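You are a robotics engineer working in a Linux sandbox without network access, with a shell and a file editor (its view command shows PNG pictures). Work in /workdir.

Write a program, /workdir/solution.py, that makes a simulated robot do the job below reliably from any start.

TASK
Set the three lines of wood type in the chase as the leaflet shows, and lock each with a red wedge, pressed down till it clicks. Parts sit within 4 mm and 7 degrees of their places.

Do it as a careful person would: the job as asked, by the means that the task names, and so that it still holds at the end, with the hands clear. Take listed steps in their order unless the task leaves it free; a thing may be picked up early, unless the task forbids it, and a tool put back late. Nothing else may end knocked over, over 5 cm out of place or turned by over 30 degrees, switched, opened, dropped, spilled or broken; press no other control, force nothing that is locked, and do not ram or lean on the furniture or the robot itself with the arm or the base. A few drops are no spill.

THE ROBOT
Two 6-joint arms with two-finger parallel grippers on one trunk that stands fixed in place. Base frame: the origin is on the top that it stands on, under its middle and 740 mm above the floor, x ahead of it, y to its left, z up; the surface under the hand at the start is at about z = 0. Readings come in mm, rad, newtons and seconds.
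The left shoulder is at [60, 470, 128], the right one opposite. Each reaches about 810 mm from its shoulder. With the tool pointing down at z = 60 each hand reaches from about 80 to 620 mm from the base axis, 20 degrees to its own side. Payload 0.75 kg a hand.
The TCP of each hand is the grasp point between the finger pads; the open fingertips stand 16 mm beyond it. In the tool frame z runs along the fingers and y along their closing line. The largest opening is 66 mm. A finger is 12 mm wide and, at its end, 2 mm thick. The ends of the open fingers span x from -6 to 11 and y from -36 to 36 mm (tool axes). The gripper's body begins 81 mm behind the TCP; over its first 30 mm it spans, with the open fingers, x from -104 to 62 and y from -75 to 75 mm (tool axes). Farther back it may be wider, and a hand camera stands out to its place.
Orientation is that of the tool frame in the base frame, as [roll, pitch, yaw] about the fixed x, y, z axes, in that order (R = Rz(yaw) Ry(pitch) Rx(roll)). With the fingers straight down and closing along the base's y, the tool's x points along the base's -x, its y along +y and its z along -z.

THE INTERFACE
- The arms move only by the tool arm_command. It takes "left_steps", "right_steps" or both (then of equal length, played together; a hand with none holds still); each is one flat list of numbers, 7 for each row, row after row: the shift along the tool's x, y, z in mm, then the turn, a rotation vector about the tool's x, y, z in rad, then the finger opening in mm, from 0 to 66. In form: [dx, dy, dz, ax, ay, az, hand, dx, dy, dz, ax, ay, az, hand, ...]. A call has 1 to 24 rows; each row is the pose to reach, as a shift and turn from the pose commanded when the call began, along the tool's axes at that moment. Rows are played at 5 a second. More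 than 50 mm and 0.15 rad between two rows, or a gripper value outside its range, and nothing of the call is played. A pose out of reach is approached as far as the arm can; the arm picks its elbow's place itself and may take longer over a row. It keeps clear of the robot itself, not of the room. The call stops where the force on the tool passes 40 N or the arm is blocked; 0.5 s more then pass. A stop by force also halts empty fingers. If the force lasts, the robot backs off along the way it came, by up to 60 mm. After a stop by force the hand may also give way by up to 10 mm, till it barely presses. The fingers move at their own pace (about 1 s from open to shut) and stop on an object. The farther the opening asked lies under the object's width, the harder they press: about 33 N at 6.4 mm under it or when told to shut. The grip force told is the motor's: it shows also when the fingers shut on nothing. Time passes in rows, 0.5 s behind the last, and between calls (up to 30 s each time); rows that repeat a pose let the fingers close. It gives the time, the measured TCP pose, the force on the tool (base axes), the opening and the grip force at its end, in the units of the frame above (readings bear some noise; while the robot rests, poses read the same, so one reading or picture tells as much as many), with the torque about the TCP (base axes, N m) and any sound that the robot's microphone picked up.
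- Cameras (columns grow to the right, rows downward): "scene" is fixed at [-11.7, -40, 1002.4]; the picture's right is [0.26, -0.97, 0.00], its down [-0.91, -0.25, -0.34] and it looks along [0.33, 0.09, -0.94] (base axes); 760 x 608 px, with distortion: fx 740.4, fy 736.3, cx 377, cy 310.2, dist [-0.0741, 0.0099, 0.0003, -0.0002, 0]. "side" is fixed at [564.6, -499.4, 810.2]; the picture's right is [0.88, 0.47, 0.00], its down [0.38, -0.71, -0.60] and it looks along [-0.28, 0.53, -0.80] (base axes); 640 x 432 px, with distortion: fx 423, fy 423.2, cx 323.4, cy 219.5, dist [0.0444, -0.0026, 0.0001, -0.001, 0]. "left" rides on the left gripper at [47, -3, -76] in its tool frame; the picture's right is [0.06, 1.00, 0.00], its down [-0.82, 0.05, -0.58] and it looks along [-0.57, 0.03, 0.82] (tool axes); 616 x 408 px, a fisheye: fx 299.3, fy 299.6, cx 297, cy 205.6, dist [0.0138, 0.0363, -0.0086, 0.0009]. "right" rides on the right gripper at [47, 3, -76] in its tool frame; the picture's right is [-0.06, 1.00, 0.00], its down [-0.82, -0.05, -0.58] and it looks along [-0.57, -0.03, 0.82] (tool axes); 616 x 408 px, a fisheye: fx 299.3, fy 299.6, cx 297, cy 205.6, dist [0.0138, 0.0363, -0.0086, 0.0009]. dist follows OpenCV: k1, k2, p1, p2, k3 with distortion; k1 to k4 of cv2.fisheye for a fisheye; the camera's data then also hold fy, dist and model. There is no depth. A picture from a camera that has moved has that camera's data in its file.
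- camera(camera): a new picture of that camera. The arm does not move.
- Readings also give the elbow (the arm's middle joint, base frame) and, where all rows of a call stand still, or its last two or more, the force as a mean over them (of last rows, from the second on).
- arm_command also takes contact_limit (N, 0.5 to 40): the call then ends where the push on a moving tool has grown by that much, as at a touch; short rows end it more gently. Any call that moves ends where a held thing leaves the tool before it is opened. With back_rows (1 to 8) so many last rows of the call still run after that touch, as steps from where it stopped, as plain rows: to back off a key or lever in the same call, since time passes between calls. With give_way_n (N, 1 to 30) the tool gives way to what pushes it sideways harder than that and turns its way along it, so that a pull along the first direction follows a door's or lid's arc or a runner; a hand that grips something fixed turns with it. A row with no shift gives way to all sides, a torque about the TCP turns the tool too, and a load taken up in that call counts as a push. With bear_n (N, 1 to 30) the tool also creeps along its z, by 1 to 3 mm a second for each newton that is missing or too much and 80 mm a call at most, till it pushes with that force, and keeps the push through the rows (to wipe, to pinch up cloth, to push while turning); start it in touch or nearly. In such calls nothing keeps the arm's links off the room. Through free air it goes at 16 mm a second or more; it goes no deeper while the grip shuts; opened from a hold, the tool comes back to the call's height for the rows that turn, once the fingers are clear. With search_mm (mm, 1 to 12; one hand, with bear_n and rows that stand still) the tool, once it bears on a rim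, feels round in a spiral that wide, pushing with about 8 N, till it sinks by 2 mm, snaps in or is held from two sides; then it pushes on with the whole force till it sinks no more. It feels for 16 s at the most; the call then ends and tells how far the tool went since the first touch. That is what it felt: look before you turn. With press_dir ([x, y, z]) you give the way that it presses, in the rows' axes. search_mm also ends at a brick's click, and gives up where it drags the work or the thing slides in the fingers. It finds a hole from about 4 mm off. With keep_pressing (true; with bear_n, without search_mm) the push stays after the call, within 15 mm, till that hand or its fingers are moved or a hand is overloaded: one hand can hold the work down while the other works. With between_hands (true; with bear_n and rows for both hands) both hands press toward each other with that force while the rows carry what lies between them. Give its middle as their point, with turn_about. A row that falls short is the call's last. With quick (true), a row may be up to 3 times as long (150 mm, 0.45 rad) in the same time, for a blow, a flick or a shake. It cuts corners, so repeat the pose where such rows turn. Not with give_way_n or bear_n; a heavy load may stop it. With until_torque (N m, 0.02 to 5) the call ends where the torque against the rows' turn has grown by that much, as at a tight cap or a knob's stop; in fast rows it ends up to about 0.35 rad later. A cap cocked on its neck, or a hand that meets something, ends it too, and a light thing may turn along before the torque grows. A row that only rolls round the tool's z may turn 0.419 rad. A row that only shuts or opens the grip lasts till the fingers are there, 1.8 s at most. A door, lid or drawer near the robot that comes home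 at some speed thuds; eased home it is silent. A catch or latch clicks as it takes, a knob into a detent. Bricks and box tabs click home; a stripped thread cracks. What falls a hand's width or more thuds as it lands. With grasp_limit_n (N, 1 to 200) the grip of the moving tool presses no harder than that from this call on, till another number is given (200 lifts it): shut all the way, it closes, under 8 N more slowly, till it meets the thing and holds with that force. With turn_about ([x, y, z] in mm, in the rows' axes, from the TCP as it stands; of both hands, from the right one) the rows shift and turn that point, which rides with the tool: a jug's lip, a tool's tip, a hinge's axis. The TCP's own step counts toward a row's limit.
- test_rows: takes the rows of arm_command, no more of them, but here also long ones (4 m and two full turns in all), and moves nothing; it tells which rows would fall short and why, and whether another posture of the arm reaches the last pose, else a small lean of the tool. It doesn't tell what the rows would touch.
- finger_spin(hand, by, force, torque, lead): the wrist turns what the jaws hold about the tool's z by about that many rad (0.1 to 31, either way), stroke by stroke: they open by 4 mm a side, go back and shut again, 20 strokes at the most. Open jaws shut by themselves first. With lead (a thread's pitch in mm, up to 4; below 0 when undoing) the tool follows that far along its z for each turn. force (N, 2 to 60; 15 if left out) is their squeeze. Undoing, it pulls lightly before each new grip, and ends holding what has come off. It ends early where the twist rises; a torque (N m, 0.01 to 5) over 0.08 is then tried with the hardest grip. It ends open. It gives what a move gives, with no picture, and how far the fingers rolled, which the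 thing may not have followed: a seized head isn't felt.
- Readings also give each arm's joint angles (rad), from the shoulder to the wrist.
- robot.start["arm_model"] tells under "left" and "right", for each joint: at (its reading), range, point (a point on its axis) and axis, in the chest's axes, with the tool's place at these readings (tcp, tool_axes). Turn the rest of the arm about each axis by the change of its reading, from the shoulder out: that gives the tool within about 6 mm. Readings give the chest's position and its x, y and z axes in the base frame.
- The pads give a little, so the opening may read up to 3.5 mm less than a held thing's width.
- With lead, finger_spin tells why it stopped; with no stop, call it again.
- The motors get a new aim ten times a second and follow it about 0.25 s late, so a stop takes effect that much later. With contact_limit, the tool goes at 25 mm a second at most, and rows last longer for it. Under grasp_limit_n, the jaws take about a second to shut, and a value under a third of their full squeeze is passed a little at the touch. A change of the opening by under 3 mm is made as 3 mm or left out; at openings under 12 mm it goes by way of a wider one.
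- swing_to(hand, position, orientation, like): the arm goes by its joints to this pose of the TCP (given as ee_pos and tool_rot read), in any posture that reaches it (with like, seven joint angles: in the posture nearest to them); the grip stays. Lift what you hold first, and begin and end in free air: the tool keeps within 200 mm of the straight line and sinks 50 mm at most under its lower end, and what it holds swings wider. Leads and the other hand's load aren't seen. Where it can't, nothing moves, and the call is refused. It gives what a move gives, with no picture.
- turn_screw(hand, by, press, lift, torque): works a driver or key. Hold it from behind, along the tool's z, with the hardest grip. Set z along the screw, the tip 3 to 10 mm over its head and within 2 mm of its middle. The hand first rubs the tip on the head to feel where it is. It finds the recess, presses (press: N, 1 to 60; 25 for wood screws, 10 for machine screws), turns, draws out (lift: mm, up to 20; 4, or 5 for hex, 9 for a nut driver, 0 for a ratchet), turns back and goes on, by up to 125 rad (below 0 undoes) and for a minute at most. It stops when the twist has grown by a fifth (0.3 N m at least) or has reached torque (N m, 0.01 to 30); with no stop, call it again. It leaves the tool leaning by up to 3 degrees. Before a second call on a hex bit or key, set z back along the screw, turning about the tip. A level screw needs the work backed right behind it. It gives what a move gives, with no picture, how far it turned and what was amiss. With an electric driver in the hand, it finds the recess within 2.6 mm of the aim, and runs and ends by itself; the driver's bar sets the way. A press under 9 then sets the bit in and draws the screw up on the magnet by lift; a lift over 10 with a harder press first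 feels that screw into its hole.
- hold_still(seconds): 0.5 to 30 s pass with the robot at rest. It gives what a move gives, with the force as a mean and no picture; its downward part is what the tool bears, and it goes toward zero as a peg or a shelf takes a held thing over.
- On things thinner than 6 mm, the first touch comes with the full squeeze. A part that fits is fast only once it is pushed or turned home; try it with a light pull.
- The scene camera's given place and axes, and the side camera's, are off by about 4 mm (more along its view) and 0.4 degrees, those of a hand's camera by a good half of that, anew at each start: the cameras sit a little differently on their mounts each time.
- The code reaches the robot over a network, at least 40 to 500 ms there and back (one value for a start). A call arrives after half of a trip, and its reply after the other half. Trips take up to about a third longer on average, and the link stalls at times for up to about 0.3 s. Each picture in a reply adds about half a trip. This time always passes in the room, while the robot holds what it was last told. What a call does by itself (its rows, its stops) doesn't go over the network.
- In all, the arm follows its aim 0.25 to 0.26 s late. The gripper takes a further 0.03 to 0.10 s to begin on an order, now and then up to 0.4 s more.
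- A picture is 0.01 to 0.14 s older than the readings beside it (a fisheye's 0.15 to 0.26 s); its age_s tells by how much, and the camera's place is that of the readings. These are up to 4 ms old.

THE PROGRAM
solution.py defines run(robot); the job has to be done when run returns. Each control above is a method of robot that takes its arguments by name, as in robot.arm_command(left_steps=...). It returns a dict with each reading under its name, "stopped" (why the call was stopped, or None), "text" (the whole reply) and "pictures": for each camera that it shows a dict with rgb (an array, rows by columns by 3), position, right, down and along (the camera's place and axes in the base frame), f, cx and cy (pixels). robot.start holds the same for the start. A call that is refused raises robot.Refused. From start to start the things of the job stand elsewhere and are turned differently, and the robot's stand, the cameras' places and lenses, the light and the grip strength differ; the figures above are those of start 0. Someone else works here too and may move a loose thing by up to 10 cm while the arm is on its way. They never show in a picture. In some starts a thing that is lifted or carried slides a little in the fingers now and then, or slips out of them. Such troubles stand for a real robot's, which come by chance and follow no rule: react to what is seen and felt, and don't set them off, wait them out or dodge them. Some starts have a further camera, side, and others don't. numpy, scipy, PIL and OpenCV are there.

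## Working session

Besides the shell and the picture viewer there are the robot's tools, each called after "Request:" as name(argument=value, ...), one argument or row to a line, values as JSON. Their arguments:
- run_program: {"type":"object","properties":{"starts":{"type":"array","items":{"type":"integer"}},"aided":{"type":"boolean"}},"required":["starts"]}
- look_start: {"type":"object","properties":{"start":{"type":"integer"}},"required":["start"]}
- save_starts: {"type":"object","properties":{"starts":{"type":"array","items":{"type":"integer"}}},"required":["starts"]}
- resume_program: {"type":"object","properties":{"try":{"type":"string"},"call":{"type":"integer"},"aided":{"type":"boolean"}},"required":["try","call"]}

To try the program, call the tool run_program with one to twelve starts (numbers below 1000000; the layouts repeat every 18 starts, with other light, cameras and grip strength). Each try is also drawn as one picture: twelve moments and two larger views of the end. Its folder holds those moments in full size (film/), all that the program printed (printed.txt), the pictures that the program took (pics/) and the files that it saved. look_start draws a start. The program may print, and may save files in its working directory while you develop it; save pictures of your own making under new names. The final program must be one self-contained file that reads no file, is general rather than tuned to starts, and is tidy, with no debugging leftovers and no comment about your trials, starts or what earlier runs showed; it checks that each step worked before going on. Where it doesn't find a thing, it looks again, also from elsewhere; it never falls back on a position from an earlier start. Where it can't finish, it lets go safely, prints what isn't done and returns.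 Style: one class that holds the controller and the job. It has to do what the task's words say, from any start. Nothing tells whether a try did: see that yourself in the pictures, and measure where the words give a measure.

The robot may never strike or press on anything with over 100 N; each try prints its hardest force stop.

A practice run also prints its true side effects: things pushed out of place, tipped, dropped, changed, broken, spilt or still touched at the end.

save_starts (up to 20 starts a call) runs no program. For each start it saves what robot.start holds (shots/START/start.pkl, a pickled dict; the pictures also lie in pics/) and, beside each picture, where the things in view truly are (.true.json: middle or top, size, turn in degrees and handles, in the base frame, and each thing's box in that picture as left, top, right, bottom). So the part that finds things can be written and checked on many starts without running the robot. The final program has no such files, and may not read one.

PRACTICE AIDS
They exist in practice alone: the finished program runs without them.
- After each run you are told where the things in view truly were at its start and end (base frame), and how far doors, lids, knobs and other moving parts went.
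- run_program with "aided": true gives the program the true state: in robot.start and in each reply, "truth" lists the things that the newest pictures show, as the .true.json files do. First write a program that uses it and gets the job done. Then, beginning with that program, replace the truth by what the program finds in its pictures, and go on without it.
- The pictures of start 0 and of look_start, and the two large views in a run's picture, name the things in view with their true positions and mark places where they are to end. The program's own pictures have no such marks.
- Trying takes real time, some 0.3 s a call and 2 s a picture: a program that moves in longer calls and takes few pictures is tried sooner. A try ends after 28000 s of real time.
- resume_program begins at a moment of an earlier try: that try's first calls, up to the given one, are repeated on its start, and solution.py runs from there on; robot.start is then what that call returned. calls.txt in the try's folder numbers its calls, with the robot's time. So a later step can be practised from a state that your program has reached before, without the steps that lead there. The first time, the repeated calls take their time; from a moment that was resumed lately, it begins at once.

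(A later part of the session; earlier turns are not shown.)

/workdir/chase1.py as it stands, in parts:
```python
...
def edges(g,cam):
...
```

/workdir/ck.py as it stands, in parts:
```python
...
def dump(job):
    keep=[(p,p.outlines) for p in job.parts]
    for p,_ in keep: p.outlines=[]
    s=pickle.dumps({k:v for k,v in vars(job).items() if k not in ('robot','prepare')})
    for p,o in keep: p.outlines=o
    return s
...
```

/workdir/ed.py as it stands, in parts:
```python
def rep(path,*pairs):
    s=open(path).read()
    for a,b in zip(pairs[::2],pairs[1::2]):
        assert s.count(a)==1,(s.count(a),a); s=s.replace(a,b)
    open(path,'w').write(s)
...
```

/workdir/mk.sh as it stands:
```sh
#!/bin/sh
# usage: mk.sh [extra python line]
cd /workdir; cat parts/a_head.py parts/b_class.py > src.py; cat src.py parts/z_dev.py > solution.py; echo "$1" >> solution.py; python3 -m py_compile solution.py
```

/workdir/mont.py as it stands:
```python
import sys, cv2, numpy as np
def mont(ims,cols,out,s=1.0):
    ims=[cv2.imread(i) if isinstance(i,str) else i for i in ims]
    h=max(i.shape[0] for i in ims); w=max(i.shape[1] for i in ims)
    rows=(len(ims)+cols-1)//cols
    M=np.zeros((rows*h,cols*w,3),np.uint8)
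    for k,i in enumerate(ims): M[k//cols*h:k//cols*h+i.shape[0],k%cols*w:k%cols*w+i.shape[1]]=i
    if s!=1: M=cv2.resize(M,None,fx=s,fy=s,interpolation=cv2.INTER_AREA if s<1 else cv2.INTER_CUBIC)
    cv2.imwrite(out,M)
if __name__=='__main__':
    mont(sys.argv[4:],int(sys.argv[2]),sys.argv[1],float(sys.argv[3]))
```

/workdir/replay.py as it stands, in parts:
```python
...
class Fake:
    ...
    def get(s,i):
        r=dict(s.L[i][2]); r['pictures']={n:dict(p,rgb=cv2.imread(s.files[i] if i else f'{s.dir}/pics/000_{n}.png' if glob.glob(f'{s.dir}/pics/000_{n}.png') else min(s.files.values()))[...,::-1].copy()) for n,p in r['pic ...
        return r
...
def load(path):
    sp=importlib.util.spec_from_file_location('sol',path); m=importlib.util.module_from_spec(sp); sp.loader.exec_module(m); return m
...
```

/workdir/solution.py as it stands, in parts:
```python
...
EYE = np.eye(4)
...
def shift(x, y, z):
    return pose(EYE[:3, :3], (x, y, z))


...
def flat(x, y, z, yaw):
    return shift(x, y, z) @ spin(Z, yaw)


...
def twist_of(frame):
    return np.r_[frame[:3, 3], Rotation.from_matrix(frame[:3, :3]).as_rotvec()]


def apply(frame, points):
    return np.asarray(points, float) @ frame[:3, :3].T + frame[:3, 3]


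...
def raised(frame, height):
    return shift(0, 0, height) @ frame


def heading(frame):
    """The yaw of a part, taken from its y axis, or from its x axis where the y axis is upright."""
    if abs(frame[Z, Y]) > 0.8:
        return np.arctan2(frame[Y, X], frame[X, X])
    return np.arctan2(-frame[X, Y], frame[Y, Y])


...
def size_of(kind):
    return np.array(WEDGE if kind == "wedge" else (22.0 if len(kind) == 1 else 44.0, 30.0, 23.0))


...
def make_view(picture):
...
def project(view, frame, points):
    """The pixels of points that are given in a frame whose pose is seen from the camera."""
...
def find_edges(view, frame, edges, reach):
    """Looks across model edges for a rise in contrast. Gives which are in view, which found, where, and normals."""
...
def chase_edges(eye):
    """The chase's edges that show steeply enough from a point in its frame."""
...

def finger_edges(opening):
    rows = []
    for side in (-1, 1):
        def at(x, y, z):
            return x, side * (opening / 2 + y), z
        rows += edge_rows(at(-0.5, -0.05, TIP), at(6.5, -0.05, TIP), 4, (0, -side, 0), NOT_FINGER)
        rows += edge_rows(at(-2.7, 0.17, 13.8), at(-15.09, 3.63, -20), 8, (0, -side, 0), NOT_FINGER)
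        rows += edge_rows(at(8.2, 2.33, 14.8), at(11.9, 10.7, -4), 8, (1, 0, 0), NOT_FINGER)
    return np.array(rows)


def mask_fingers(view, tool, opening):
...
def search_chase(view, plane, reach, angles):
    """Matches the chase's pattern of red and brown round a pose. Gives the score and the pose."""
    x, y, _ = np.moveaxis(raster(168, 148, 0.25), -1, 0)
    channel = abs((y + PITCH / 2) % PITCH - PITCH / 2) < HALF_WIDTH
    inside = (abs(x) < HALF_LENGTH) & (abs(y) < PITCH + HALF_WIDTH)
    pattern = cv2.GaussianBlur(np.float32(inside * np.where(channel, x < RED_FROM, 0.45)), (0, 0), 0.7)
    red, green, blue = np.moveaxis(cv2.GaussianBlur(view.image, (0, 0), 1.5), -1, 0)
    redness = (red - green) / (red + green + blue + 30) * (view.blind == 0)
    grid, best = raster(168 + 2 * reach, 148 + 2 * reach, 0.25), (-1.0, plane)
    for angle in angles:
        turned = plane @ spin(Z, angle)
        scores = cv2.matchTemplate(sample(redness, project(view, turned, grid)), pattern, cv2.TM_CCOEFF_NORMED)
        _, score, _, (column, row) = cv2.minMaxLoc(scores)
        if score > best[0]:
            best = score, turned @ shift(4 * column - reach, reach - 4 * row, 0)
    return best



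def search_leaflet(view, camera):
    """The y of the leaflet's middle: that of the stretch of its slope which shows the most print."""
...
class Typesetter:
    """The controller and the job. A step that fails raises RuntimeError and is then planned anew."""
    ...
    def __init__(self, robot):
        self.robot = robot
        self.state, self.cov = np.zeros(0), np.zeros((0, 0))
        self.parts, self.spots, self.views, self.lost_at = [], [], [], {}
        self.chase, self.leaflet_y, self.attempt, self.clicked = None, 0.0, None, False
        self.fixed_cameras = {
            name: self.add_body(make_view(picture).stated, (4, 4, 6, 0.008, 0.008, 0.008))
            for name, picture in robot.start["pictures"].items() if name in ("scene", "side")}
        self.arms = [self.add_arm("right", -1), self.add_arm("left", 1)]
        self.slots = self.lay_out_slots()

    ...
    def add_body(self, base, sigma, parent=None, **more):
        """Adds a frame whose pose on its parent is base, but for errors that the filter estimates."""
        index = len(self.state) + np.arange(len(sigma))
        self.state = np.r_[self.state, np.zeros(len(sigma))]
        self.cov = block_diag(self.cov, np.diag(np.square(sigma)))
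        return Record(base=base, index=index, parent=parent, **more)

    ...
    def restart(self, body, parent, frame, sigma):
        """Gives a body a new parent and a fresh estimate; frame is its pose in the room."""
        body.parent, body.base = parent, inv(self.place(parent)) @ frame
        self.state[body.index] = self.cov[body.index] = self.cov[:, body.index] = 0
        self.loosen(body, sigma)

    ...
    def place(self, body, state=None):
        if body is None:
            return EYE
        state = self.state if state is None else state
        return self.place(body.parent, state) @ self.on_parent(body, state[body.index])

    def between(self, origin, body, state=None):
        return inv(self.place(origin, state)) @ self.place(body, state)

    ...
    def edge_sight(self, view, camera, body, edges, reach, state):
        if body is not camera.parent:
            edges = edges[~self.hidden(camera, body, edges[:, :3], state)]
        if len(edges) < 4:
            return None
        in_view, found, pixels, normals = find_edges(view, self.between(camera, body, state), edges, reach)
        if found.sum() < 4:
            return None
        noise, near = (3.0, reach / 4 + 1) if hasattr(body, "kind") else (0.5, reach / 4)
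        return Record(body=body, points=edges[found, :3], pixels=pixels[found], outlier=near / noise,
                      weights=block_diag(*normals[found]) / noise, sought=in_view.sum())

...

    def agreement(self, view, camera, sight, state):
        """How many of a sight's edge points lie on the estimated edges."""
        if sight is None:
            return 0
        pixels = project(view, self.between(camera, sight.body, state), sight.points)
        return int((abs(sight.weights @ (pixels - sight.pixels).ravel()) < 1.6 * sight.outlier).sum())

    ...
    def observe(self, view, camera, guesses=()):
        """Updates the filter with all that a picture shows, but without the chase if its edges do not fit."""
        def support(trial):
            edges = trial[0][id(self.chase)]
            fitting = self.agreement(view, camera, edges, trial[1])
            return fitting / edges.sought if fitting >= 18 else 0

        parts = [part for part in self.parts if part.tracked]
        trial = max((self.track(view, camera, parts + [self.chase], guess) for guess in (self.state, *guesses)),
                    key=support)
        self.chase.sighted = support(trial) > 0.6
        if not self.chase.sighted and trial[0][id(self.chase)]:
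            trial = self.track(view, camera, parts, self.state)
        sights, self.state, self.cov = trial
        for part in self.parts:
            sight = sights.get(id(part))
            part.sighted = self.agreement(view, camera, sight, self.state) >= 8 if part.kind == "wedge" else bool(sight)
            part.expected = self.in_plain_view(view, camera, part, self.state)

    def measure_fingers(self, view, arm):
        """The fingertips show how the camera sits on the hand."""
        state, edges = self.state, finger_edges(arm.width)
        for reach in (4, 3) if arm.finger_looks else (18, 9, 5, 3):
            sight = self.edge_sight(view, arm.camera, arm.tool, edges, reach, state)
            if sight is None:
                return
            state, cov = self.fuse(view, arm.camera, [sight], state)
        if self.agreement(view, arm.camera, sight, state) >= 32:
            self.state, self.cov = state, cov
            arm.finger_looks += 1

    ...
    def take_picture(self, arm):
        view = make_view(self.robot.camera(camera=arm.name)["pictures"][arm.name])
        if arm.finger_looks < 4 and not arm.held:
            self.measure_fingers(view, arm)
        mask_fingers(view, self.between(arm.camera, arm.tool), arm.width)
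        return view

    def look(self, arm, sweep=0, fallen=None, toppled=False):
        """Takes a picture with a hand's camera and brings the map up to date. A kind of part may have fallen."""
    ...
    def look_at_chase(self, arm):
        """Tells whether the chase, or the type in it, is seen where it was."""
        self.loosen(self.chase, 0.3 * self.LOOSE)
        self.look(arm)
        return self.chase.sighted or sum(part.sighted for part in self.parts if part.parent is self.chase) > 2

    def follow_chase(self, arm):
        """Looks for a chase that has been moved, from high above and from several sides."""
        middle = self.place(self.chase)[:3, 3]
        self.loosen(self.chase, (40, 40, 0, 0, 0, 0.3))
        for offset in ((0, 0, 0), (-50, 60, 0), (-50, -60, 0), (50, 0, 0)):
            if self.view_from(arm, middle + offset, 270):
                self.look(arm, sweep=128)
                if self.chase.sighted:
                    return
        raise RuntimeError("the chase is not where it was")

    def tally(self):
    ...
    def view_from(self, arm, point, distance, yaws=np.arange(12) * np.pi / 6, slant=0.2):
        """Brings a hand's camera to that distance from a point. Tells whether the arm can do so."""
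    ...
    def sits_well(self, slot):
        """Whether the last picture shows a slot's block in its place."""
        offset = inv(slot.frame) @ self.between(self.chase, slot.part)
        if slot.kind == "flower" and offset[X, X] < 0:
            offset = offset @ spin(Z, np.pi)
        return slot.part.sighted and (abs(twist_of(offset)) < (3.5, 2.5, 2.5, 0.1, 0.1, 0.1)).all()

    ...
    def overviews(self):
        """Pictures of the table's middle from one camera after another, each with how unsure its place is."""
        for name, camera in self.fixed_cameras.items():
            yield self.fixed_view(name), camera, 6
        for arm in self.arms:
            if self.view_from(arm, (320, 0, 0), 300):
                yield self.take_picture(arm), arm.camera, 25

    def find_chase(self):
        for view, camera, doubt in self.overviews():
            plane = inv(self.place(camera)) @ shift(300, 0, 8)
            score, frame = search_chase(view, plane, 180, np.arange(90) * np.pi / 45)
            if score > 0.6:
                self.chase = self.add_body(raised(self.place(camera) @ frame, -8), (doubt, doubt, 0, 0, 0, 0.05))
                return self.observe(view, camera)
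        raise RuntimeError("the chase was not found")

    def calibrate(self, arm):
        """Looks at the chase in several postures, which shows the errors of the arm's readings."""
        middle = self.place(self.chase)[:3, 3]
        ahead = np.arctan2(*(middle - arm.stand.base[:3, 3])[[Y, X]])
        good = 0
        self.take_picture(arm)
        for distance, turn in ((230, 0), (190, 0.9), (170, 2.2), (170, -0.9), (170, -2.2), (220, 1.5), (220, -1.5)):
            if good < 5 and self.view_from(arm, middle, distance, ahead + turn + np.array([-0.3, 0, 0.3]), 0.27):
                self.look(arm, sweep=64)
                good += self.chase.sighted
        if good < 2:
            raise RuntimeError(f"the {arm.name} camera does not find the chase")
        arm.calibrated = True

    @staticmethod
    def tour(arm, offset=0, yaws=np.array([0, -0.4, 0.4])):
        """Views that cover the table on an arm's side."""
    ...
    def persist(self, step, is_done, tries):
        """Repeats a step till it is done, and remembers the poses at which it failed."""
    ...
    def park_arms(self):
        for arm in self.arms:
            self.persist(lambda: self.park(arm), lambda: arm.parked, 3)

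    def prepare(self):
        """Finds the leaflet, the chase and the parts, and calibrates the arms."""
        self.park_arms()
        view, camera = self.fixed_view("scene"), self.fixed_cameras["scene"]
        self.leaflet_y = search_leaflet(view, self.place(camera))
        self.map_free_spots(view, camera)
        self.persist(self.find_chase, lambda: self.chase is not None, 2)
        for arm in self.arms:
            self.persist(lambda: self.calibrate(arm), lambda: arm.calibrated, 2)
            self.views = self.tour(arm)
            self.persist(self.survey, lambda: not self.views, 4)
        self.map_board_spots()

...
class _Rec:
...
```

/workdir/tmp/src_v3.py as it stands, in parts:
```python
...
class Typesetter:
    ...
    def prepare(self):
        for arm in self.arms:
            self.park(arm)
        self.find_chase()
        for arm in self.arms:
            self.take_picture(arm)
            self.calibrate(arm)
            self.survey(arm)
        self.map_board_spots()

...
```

```bash
cd /workdir && cat pics.py ov.py ck.py cal2.py; ls runs/016_start149/pics | head -60 | tr '\n' ' '
```

```text
import sys,glob
from replay import picfiles
from mont import mont
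d=glob.glob(f'/workdir/runs/{sys.argv[1]}*')[0]; F=picfiles(d); a=sys.argv[2:]
ids=[i for i in F if int(a[0].split('-')[0])<=i<=int(a[0].split('-')[1])] if '-' in a[0] else [int(x) for x in a]
import cv2
ims=[]
for i in ids:
    im=cv2.imread(F[i]); im=im[:300] if 'scene' not in F[i] else im; cv2.putText(im,str(i),(5,20),0,.7,(0,255,255),2); ims.append(im)
mont(ims,min(3,len(ims)),'/workdir/tmp/a.png'); print(ids)
"""python3 ov.py RUN [c] ids|a-b : montage of overlays (c: crop to the middle)"""
import sys,glob,cv2
from mont import mont
run=sys.argv[1]; a=sys.argv[2:]; crop=a[0]=='c'; a=a[crop:]
have=sorted(int(f.split('_')[-1][:-4]) for f in glob.glob(f'tmp/ov/{run}_*.jpg'))
ids=[i for i in have if int(a[0].split('-')[0])<=i<=int(a[0].split('-')[1])] if '-' in a[0] else [int(x) for x in a]
ims=[]
for i in ids:
    im=cv2.imread(f'tmp/ov/{run}_{i}.jpg'); im=im[130:490,390:830].copy() if crop else cv2.resize(im[:640],None,fx=.7,fy=.7,interpolation=cv2.INTER_AREA); cv2.putText(im,str(i),(5,20),0,.7,(0,255,255),2); ims.append(im)
mont(ims,min(4 if crop else 2,len(ims)),'tmp/a.png'); print(ids)
"""python3 ck.py RUN : replays with the run's own code, saving the job's state before each advance (tmp/ck/RUN_n.pkl) and overlays of all looks (tmp/ov/RUN_n.jpg)"""
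import sys,os,pickle,copy,cv2,numpy as np
from replay import play
from t6 import draw
os.makedirs('tmp/ck',exist_ok=True); os.makedirs('tmp/ov',exist_ok=True)
def dump(job):
    keep=[(p,p.outlines) for p in job.parts]
    for p,_ in keep: p.outlines=[]
    s=pickle.dumps({k:v for k,v in vars(job).items() if k not in ('robot','prepare')})
    for p,o in keep: p.outlines=o
    return s
def main(run):
    def prep(m):
        f=m.Typesetter.advance
        def g(self,slot):
            open(f'tmp/ck/{run}_{m.DEV.n}.pkl','wb').write(dump(self)); return f(self,slot)
        m.Typesetter.advance=g
        h=m.Typesetter.look
        def look(self,arm,*a,**k):
            v=h(self,arm,*a,**k)
            LOOKS.append(dict(n=m.DEV.n,arm=arm.name,width=arm.width,tool=self.between(arm.camera,arm.tool),eye=self.place(arm.camera),chase=self.between(arm.camera,self.chase),chase_seen=self.chase.sighted,
                parts=[dict(kind=p.kind,F=self.between(arm.camera,p),sighted=p.sighted,expected=p.expected,held=p is arm.held,inchase=p.parent is self.chase,tracked=p.tracked) for p in self.parts]))
            im=draw(m,self,arm,self.robot.r.get(m.DEV.n)['pictures'][arm.name]); cv2.imwrite(f'tmp/ov/{run}_{m.DEV.n}.jpg',im); return v
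        m.Typesetter.look=look
    LOOKS=[]; play(run,None,True,True,prep); os.makedirs('tmp/looks',exist_ok=True); pickle.dump(LOOKS,open(f'tmp/looks/{run}.pkl','wb'))
if __name__=='__main__': main(sys.argv[1])
import sys,time
from cal import *
def one(run):
    t=time.time(); m,job=feed(run,verbose=False)
    print('   ',' '.join(l.split()[0][1:]+('+' if 'chase' in l else '-') for l in m.DEV.lines if ' look ' in l), [l.split('calibrated')[1][:70] for l in m.DEV.lines if 'calibrated' in l], round(time.time()-t))
for r in sys.argv[1:]: one(r)
000_left.json 000_left.png 000_right.json 000_right.png 000_scene.json 000_scene.png 000_side.json 000_side.png 004_scene.json 004_scene.png 005_scene.json 005_scene.png 006_right.json 006_right.png 009_right.json 009_right.png 012_right.json 012_right.png 015_right.json 015_right.png 019_right.json 019_right.png 022_right.json 022_right.png 026_right.json 026_right.png 030_right.json 030_right.png 033_right.json 033_right.png 035_right.json 035_right.png 038_right.json 038_right.png 041_right.json 041_right.png 043_right.json 043_right.png 046_right.json 046_right.png 049_right.json 049_right.png 051_right.json 051_right.png 054_right.json 054_right.png 056_right.json 056_right.png 057_left.json 057_left.png 063_left.json 063_left.png 066_left.json 066_left.png 070_left.json 070_left.png 074_left.json 074_left.png 077_left.json 077_left.png 
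```

```bash
cd /workdir && python3 pics.py 016_start149 7 9 11 14 16 19
```

```text
[7, 9, 11, 14, 16, 19]
```

View /workdir/tmp/a.png

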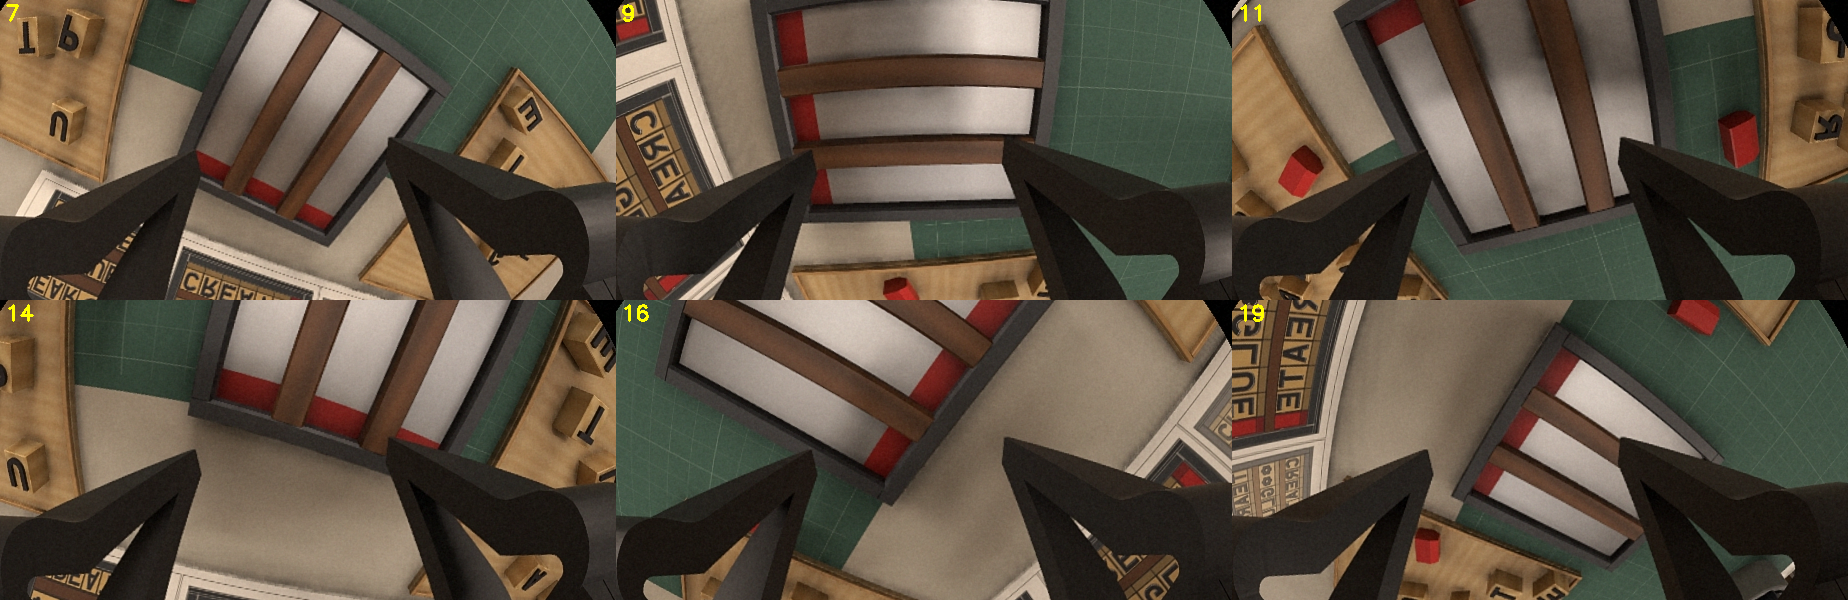

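```bash
cd /workdir; cat ce.py; echo ------; cat ce2.py; echo ------; cat ck2.py; echo -----; cat cal.py; echo ----; cat replay.py; ls tmp/looks; cat ed.py
```

```text
"""chase edge support statistics on logged looks"""
import sys,pickle,numpy as np,glob,cv2
from numpy.linalg import inv,norm
from replay import Fake,load
from scipy.ndimage import gaussian_filter1d
m=load('/workdir/solution.py')
def hidden(L,pts):
    res=np.zeros(len(pts),bool); ends=m.apply(L['chase'],pts)
    for p in L['parts']:
        back=inv(p['F']); start=back[:3,3]; rays=m.apply(back,ends)-start+1e-9; half=m.size_of(p['kind'])/2+(1,1,0)
        cuts=np.array([(-half-start)/rays,(half-start)/rays]); e,l=cuts.min(0).max(1),cuts.max(0).min(1); res|=(e<l)&(e<1)&(l>0)
    return res
def stats(view,L):
    frame=L['chase']; edges=m.chase_edges(inv(frame)[:3,3])
    if len(edges)<4: return None
    points, along, rising, contrast = edges[:, :3], edges[:, 3:6], edges[:, 6:9], edges[:, 9].astype(int)
    pixels = m.project(view, frame, points); tangents = m.unit(m.project(view, frame, points + along) - pixels)
    normals = tangents[:, ::-1] * (1, -1); normals *= np.sign(((m.project(view, frame, points + rising) - pixels) * normals).sum(1))[:, None]
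    steps=np.arange(-5,5.1,.5); across = pixels[:, None] + steps[:, None] * normals[:, None]
    strips = across[:, None] + np.arange(-2, 3)[:, None, None] * tangents[:, None, None]
    sl=(2 * gaussian_filter1d(m.contrasts(m.sample(view.image, strips).mean(1)), 1.5, axis=2, order=1))[contrast,np.arange(len(edges))]
    best=sl[:,4:-4].argmax(1)+4; peak=sl[np.arange(len(sl)),best]; off=steps[best]
    vis=~m.is_blind(view,across).any(1)&~hidden(L,points)
    return vis,peak,off,contrast
if __name__=='__main__':
  out=[]
  for fn in sorted(glob.glob('tmp/looks/*.pkl')):
    run=fn.split('/')[-1][:-4]; f=Fake(run)
    for L in pickle.load(open(fn,'rb')):
        v=m.make_view(f.get(L['n'])['pictures'][L['arm']]); m.mask_fingers(v,L['tool'],L['width'])
        s=stats(v,L)
        if s: out.append((run,L['n'],L['arm'],L['chase_seen'],norm(L['chase'][:3,3]),s))
  pickle.dump(out,open('tmp/ce.pkl','wb'))
------
import sys
from ce import *
from mont import mont
ims=[]
for a in sys.argv[1:]:
    s,n=a.split(':'); run=glob.glob(f'tmp/looks/*start{s}.pkl')[-1].split('/')[-1][:-4]; f=Fake(run)
    L=[L for L in pickle.load(open(f'tmp/looks/{run}.pkl','rb')) if L['n']==int(n)][0]
    v=m.make_view(f.get(L['n'])['pictures'][L['arm']]); m.mask_fingers(v,L['tool'],L['width'])
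    vis,peak,off,c=stats(v,L); E=m.chase_edges(inv(L['chase'])[:3,3]); im=cv2.resize(v.image[...,::-1].astype(np.uint8),None,fx=1.5,fy=1.5)
    for q,a_,p,o in zip(m.project(v,L['chase'],E[:,:3])*1.5+.25,vis,peak,off):
        if a_: cv2.circle(im,tuple(q.round().astype(int)),2,(0,255,0) if p>4 and abs(o)<=1.2 else (0,0,255) if p>4 else (255,0,255),-1)
    im=im[:420,160:760].copy(); cv2.putText(im,a,(5,20),0,.7,(0,255,255),2); ims.append(im)
mont(ims,3,'tmp/a.png')
------
"""python3 ck2.py RUN [until]: replays with the run's own code and saves only the looks"""
import sys,pickle
from replay import play
def main(run,until):
    LOOKS=[]
    def prep(m):
        h=m.Typesetter.look
        def look(self,arm,*a,**k):
            v=h(self,arm,*a,**k)
            LOOKS.append(dict(n=m.DEV.n,arm=arm.name,width=arm.width,tool=self.between(arm.camera,arm.tool),eye=self.place(arm.camera),chase=self.between(arm.camera,self.chase),chase_seen=self.chase.sighted,
                parts=[dict(kind=p.kind,F=self.between(arm.camera,p),sighted=p.sighted,expected=p.expected,held=p is arm.held,inchase=p.parent is self.chase,tracked=p.tracked) for p in self.parts]))
            return v
        m.Typesetter.look=look
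    play(run,until,True,True,prep); pickle.dump(LOOKS,open(f'tmp/looks/{run}.pkl','wb'))
main(sys.argv[1],int(sys.argv[2]) if len(sys.argv)>2 else None)
-----
"""python3 cal.py RUN... : feeds the logged calibration and survey pictures to the current code"""
import sys,re,numpy as np
from replay import Fake,load
def feed(run,path='/workdir/solution.py',verbose=True):
    m=load(path); f=Fake(run); job=m.Typesetter(m._Rec(f)); m.DEV.job=job; m.DEV.echo=verbose
    txt=open(f.dir+'/dev.txt').read(); ends=[int(x) for x in re.findall(r'\[(\d+) \d+s\] calibrated',txt)]; last=int(re.search(r'\[(\d+) \d+s\] FILL',txt).group(1))
    seen={'left':0,'right':0}
    while f.i<last:
        name,k,r=f.L[f.i+1]; m.DEV.n=f.i
        if name=='arm_command':
            arm=[a for a in job.arms if a.name+'_steps' in k][0]; f.i+=1; m.DEV.log.append(0)
            job.note_pose(arm,job.read_pose(r,arm.name)); arm.width=r[arm.name+'_gripper_width']
        elif k['camera'] in('scene','side'):
            if f.L[f.i+2][0]=='camera' and f.L[f.i+2][1]['camera']=='scene': job.fixed_view('scene')
            job.find_chase(); job.leaflet_y=m.search_leaflet(m.make_view(f.get(f.i)['pictures']['scene']),job.place(job.fixed_cameras['scene']))
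        else:
            arm=[a for a in job.arms if a.name==k['camera']][0]; seen[arm.name]+=1
            if seen[arm.name]==1: job.take_picture(arm)
            else: job.look(arm,sweep=0 if arm.calibrated else 64)
            if f.i in ends: arm.calibrated=True; m.say('calibrated',job.state[arm.camera.index][:3],job.state[arm.links.index][:6]*1e3)
    print(run,' '.join('%s:%.0f'%(p.kind[:2],m.underside(p.kind,job.place(p))) for p in sorted(job.parts,key=lambda p:p.kind)))
    return m,job
if __name__=='__main__':
    for r in sys.argv[1:]: feed(r)
----
"""python3 replay.py RUN [own] : replays a logged run through solution.py (own: the run's own copy)"""
import sys, pickle, glob, cv2, numpy as np, importlib.util
class Done(BaseException): pass
def picfiles(d):
    lines=[l.split() for l in open(d+'/calls.txt') if l[0].isdigit()]; off=len(lines)-len(pickle.load(open(d+'/log.pkl','rb')))+1
    calls=[int(l[0])-off for l in lines if l[-1]=='camera' and int(l[0])>off]
    fs=sorted((f for f in glob.glob(d+'/pics/*.png') if '/000_' not in f),key=lambda f:int(f.split('/')[-1].split('_')[0]))
    return dict(zip(calls[::-1],fs[::-1]))
class Fake:
    replay=1
    class Refused(Exception): pass
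    def __init__(s,run,until=None):
        s.dir=glob.glob(f'/workdir/runs/{run}*')[0]; s.L=pickle.load(open(s.dir+'/log.pkl','rb')); s.i=0; s.files=picfiles(s.dir); s.start=s.get(0); s.until=until
    def get(s,i):
        r=dict(s.L[i][2]); r['pictures']={n:dict(p,rgb=cv2.imread(s.files[i] if i else f'{s.dir}/pics/000_{n}.png' if glob.glob(f'{s.dir}/pics/000_{n}.png') else min(s.files.values()))[...,::-1].copy()) for n,p in r['pictures'].items()}
        return r
    def __getattr__(s,name):
        def f(**k):
            s.i+=1
            if s.i>=len(s.L) or (s.until and s.i>s.until): raise Done('end')
            if s.L[s.i][0]!=name or set(k)!=set(s.L[s.i][1]): raise Done(f'diverged at {s.i}: {name} vs {s.L[s.i][0]}')
            return s.get(s.i)
        return f
def load(path):
    sp=importlib.util.spec_from_file_location('sol',path); m=importlib.util.module_from_spec(sp); sp.loader.exec_module(m); return m
def play(run,until=None,own=True,quiet=True,prep=None):
    f=Fake(run,until); m=load(f.dir+'/solution.py' if own else '/workdir/solution.py')
    m.DEV.echo=not quiet
    if quiet and not hasattr(m.DEV,'lines'): m.say=lambda *a:None
    if prep: prep(m)
    try: m.run(f)
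    except Done as e: print(e)
    return m,m.DEV.job,f
if __name__=='__main__':
    play(sys.argv[1],own=len(sys.argv)>2,quiet=False)
014_start114.pkl
014_start115.pkl
014_start116.pkl
014_start118.pkl
014_start119.pkl
014_start120.pkl
015_start117.pkl
015_start121.pkl
015_start122.pkl
015_start124.pkl
015_start125.pkl
015_start131.pkl
def rep(path,*pairs):
    s=open(path).read()
    for a,b in zip(pairs[::2],pairs[1::2]):
        assert s.count(a)==1,(s.count(a),a); s=s.replace(a,b)
    open(path,'w').write(s)
A='/workdir/parts/a_head.py'; B='/workdir/parts/b_class.py'; D='/workdir/parts/z_dev.py'
def fn(path,name,new):
    """replace a function or method by name"""
    import re
    L=open(path).read().split('\n'); i=next(k for k,l in enumerate(L) if re.match(r'\s*def %s\('%name,l)); ind=len(L[i])-len(L[i].lstrip()); j=i+1
    while j<len(L) and (not L[j].strip() or len(L[j])-len(L[j].lstrip())>ind): j+=1
    while not L[j-1].strip(): j-=1
    if L[i-1].strip().startswith('@'): i-=1
    L[i:j]=new.strip('\n').split('\n') if new.strip() else []
    if not new.strip():
        while i<len(L) and not L[i].strip(): del L[i]
    open(path,'w').write('\n'.join(L))
```

```bash
cd /workdir && cat > ce3.py <<'EOF'
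"""per-direction chase support on logged looks, true and shifted"""
import sys,pickle,numpy as np,glob
from numpy.linalg import inv,norm
from replay import Fake,load
m=load('/workdir/solution.py')
def hidden(parts,frame,pts):
    res=np.zeros(len(pts),bool); ends=m.apply(frame,pts)
    for kind,F in parts:
        back=inv(F); start=back[:3,3]; rays=m.apply(back,ends)-start+1e-9; half=m.size_of(kind)/2+(1,1,0); half[2]-=0 if kind=='wedge' else 1.2
        cuts=np.array([(-half-start)/rays,(half-start)/rays]); e,l=cuts.min(0).max(1),cuts.max(0).min(1); res|=(e<l)&(e<1)&(l>0)
    return res
def sup(v,L,dx,dy=0):
    frame=L['chase']@m.shift(dx,dy,0); G=frame@inv(L['chase'])
    parts=[(p['kind'],G@p['F'] if p['inchase'] else p['F']) for p in L['parts']]
    eye=inv(frame)[:3,3]; E=m.chase_edges(eye)
    if len(E)<4: return None
    rays=E[:,:3]+2.5*E[:,6:9]-eye; E=E[~hidden(parts,frame,eye+rays*(m.FLOOR-eye[2])/rays[:,2:])]
    if len(E)<4: return None
    E=E[~hidden(parts,frame,E[:,:3])]
    if len(E)<4: return None
    iv,found,px,nm=m.find_edges(v,frame,E,3); ok=found&(abs(((px-m.project(v,frame,E[:,:3]))*nm).sum(1))<1.2)
    cross=abs(E[:,6])>0.5
    return [ok[~cross].sum(),iv[~cross].sum(),ok[cross].sum(),iv[cross].sum()]
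out=[]
for fn in sorted(glob.glob('tmp/looks/*.pkl')):
    run=fn.split('/')[-1][:-4]
    if run[-3:] in ('114','122','131'): continue
    f=Fake(run)
    for L in pickle.load(open(fn,'rb')):
        if not L['chase_seen']: continue
        v=m.make_view(f.get(L['n'])['pictures'][L['arm']]); m.mask_fingers(v,L['tool'],L['width'])
        s=[sup(v,L,dx) for dx in (0,12,-25,40)]
        if all(s): out.append((run,L['n'],any(p['held'] for p in L['parts']),sum(p['inchase'] for p in L['parts']),np.array(s)))
pickle.dump(out,open('tmp/ce3.pkl','wb'))
S=np.array([o[4] for o in out]); print(S.shape)
tot=(S[...,0]+S[...,2])/np.maximum(S[...,1]+S[...,3],1); good=(tot>0.6)&(S[...,0]+S[...,2]>=18); print('pass old',good.mean(0))
for lo,hi in((0,1),(1,4),(4,8),(8,15),(15,30),(30,200)):
    k=good[:,0]&(S[:,0,3]>=lo)&(S[:,0,3]<hi); r=S[k,0,2]/np.maximum(S[k,0,3],1)
    k2=good[:,1:]&(S[:,1:,3]>=lo)&(S[:,1:,3]<hi); r2=(S[:,1:,2]/np.maximum(S[:,1:,3],1))[k2]
    print(lo,hi,'true',k.sum(),np.percentile(r,[1,5,25,50]).round(2) if k.any() else '','false',k2.sum(),np.percentile(r2,[50,75,95,99]).round(2) if k2.any() else '')
EOF
time python3 ce3.py 2>&1 | tail -12
```

```text
(709, 4, 4)
pass old [1.  0.4 0.4 0.1]
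0 1 true 8 [0. 0. 0. 0.] false 11 [0. 0. 0. 0.]
1 4 true 36 [0.2 0.6 1.  1. ] false 63 [0.  0.  0.3 0.4]
4 8 true 56 [0.6 0.8 1.  1. ] false 87 [0.  0.  0.2 0.4]
8 15 true 58 [0.2 0.4 0.9 1. ] false 125 [0.  0.1 0.4 0.5]
15 30 true 157 [0.4 0.5 0.9 1. ] false 148 [0.  0.2 0.5 1. ]
30 200 true 380 [0.5 0.6 0.9 1. ] false 245 [0.  0.1 0.4 0.5]
real	0m30.633s
user	0m28.821s
sys	0m1.756s
```

```bash
cd /workdir && cat > tmp/e40.py <<'EOF'
from ed import *
rep(B,
'''        self.chase, self.leaflet_y, self.attempt, self.clicked = None, 0.0, None, False
''','''        self.leaflet_y, self.attempt, self.clicked = 0.0, None, False
        self.chase = self.add_body(EYE, np.zeros(6), sighted=False)
''',
'''weights=block_diag(*normals[found]) / noise, sought=in_view.sum())''',
'''weights=block_diag(*normals[found]) / noise, found=edges[found], sought=edges[in_view])''',
'''            part.sighted = self.agreement(view, camera, sight, self.state) >= 8 if part.kind == "wedge" else bool(sight)
''','''            part.sighted = bool(sight) and (part.kind != "wedge" or len(self.fitting(view, camera, sight, state)) >= 8)
''',
'''        sights, self.state, self.cov = trial
        for part in self.parts:''','''        sights, state, self.cov = trial
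        self.state = state
        for part in self.parts:''',
'''        if self.agreement(view, arm.camera, sight, state) >= 32:''','''        if len(self.fitting(view, arm.camera, sight, state)) >= 32:''',
'''            edges = trial[0][id(self.chase)]
            fitting = self.agreement(view, camera, edges, trial[1])
            return fitting / edges.sought if fitting >= 18 else 0
''','''            sight = trial[0][id(self.chase)]
            fitting = self.fitting(view, camera, sight, trial[1]) if sight else ()
            if len(fitting) < 18 or count_ends(fitting) < 0.4 * count_ends(sight.sought):
                return 0
            return len(fitting) / len(sight.sought)
''',
'''        return self.chase.sighted or sum(part.sighted for part in self.parts if part.parent is self.chase) > 2
''','''        return self.chase.sighted or sum(self.sits_well(slot) for slot in self.slots if slot.done) > 2
''',
'''        raise RuntimeError("the chase is not where it was")
''','''        self.find_chase()
''',
'''        self.persist(self.find_chase, lambda: self.chase is not None, 2)
        for arm in self.arms:
            self.persist(lambda: self.calibrate(arm), lambda: arm.calibrated, 2)
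''','''        for arm in self.arms:
            self.persist(lambda: self.calibrate(arm), lambda: arm.calibrated, 4)
''')
fn(B,'agreement','''
    def fitting(self, view, camera, sight, state):
        """Those of a sight's edge points that lie on the estimated edges."""
        pixels = project(view, self.between(camera, sight.body, state), sight.points)
        return sight.found[abs(sight.weights @ (pixels - sight.pixels).ravel()) < 1.6 * sight.outlier]
''')
fn(B,'find_chase','''
    def find_chase(self):
        """Looks for the chase all over the table. Tells whether it lay where it was thought to be."""
        self.park_arms()
        for view, camera, doubt in self.overviews():
            plane = inv(self.place(camera)) @ shift(300, 0, 8)
            score, frame = search_chase(view, plane, 180, np.arange(90) * np.pi / 45)
            if score > 0.6:
                frame = raised(self.place(camera) @ frame, -8)
                offset = twist_of(inv(self.place(self.chase)) @ frame)
                in_place = norm(offset[:2]) < doubt + 2 and abs(offset[5]) < 0.08
                if not in_place:
                    self.restart(self.chase, None, flat(*frame[:2, 3], 0, heading(frame)), (doubt, doubt, 0, 0, 0, 0.05))
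                    self.observe(view, camera)
                return in_place
        raise RuntimeError("the chase was not found")
''')
fn(B,'calibrate','''
    def calibrate(self, arm):
        """Looks at the chase in several postures, which shows the errors of the arm's readings."""
        self.find_chase()
        self.take_picture(arm)
        before, middle, good = (self.state.copy(), self.cov.copy(), self.chase.base), self.place(self.chase)[:3, 3], 0
        ahead = np.arctan2(*(middle - arm.stand.base[:3, 3])[[Y, X]])
        for distance, turn in ((230, 0), (190, 0.9), (170, 2.2), (170, -0.9), (170, -2.2), (220, 1.5), (220, -1.5)):
            if good < 5 and self.view_from(arm, middle, distance, ahead + turn + np.array([-0.3, 0, 0.3]), 0.27):
                self.look(arm, sweep=64)
                good += self.chase.sighted
        arm.calibrated = self.find_chase() and good >= 2
        if not arm.calibrated:
            (self.state, self.cov, self.chase.base), arm.finger_looks = before, 0
            raise RuntimeError(f"the chase did not stay in view of the {arm.name} camera")
''')
rep(A,'''def finger_edges(opening):''','''def count_ends(edges):
    """How many of these edge points of the chase lie across its lines."""
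    return np.count_nonzero(edges[:, 6])


def finger_edges(opening):''',
'''    return best



def search_leaflet''','''    return best


def search_leaflet''')
EOF
PYTHONPATH=. python3 tmp/e40.py && ./mk.sh "" && cat > sc.py <<'EOF'
"""scene/side chase search vs. refined pose on all start pictures and first scene pictures"""
import sys,glob,pickle,time,numpy as np
from numpy.linalg import inv,norm
from replay import Fake,load
m=load('/workdir/solution.py')
for d in sorted(glob.glob('runs/01[456]_*')):
    run=d.split('/')[-1]; f=Fake(run); job=m.Typesetter(m._Rec(f))
    i=next(i for i,l in enumerate(f.L) if l[0]=='camera' and l[1]['camera']=='scene')
    v=m.make_view(f.get(i)['pictures']['scene']); cam=job.fixed_cameras['scene']; t=time.time()
    s,fr=m.search_chase(v,inv(job.place(cam))@m.shift(300,0,8),180,np.arange(90)*np.pi/45); t=time.time()-t
    fr=m.raised(job.place(cam)@fr,-8); job.restart(job.chase,None,fr,(6,6,0,0,0,.05)); job.observe(v,cam)
    s2,f2=m.search_chase(v,inv(job.place(cam))@m.shift(300,0,8),180,np.arange(90)*np.pi/45)
    o=m.twist_of(inv(job.place(job.chase))@m.raised(job.place(cam)@f2,-8))
    print(run,'%.2f'%s,job.chase.sighted,o[:2],'%.3f'%o[5],job.place(job.chase)[:2,3],'%.1fs'%t)
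EOF
python3 sc.py
```

```text
014_start114 0.93 True [0.6 0.4] 0.014 [256.6  64.4] 0.1s
014_start115 0.91 False [0. 0.] -0.000 [305.5 -43.8] 0.1s
014_start116 0.94 True [0.2 1.6] 0.006 [261.7  26.8] 0.1s
014_start118 0.94 False [0. 0.] 0.000 [376.  20.] 0.1s
014_start119 0.93 True [0.1 1.5] 0.021 [363.9  -9.2] 0.1s
014_start120 0.52 False [-0.  0.] -0.000 [141.1  66.3] 0.1s
015_start117 0.91 True [ 0.  -0.6] -0.015 [284.   39.4] 0.1s
015_start121 0.93 True [-1.7  0.8] -0.021 [304.9  44.1] 0.1s
015_start122 0.91 True [-0.1  0.1] 0.011 [342.3 -64.1] 0.1s
015_start123 0.91 True [ 0.5 -0.9] -0.011 [292.5  42.7] 0.1s
015_start124 0.91 False [0. 0.] -0.000 [270.1  31.3] 0.1s
015_start125 0.94 True [-0.4  0.6] 0.003 [301.8  44.8] 0.1s
015_start126 0.94 True [-0.3 -0.1] -0.007 [269.   37.9] 0.1s
015_start127 0.92 True [-0.  -0.6] 0.023 [395.8   7.3] 0.1s
015_start130 0.93 True [0.4 0.3] 0.006 [365.2  20. ] 0.1s
015_start131 0.94 False [-0.  0.] -0.000 [360.2 -56.3] 0.1s
016_start128 0.91 False [-0.  0.] -0.000 [314.9  32.5] 0.1s
016_start129 0.93 False [0. 0.] -0.000 [390.5 -68.9] 0.1s
016_start140 0.94 False [0. 0.] 0.000 [342.2 -64.2] 0.1s
016_start142 0.91 False [-0.  0.] -0.000 [266.1  36.9] 0.1s
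016_start144 0.95 False [ 0. -0.] -0.000 [279.7  30.8] 0.1s
016_start149 0.94 True [0.7 1.1] 0.002 [356.7 -59. ] 0.1s
```

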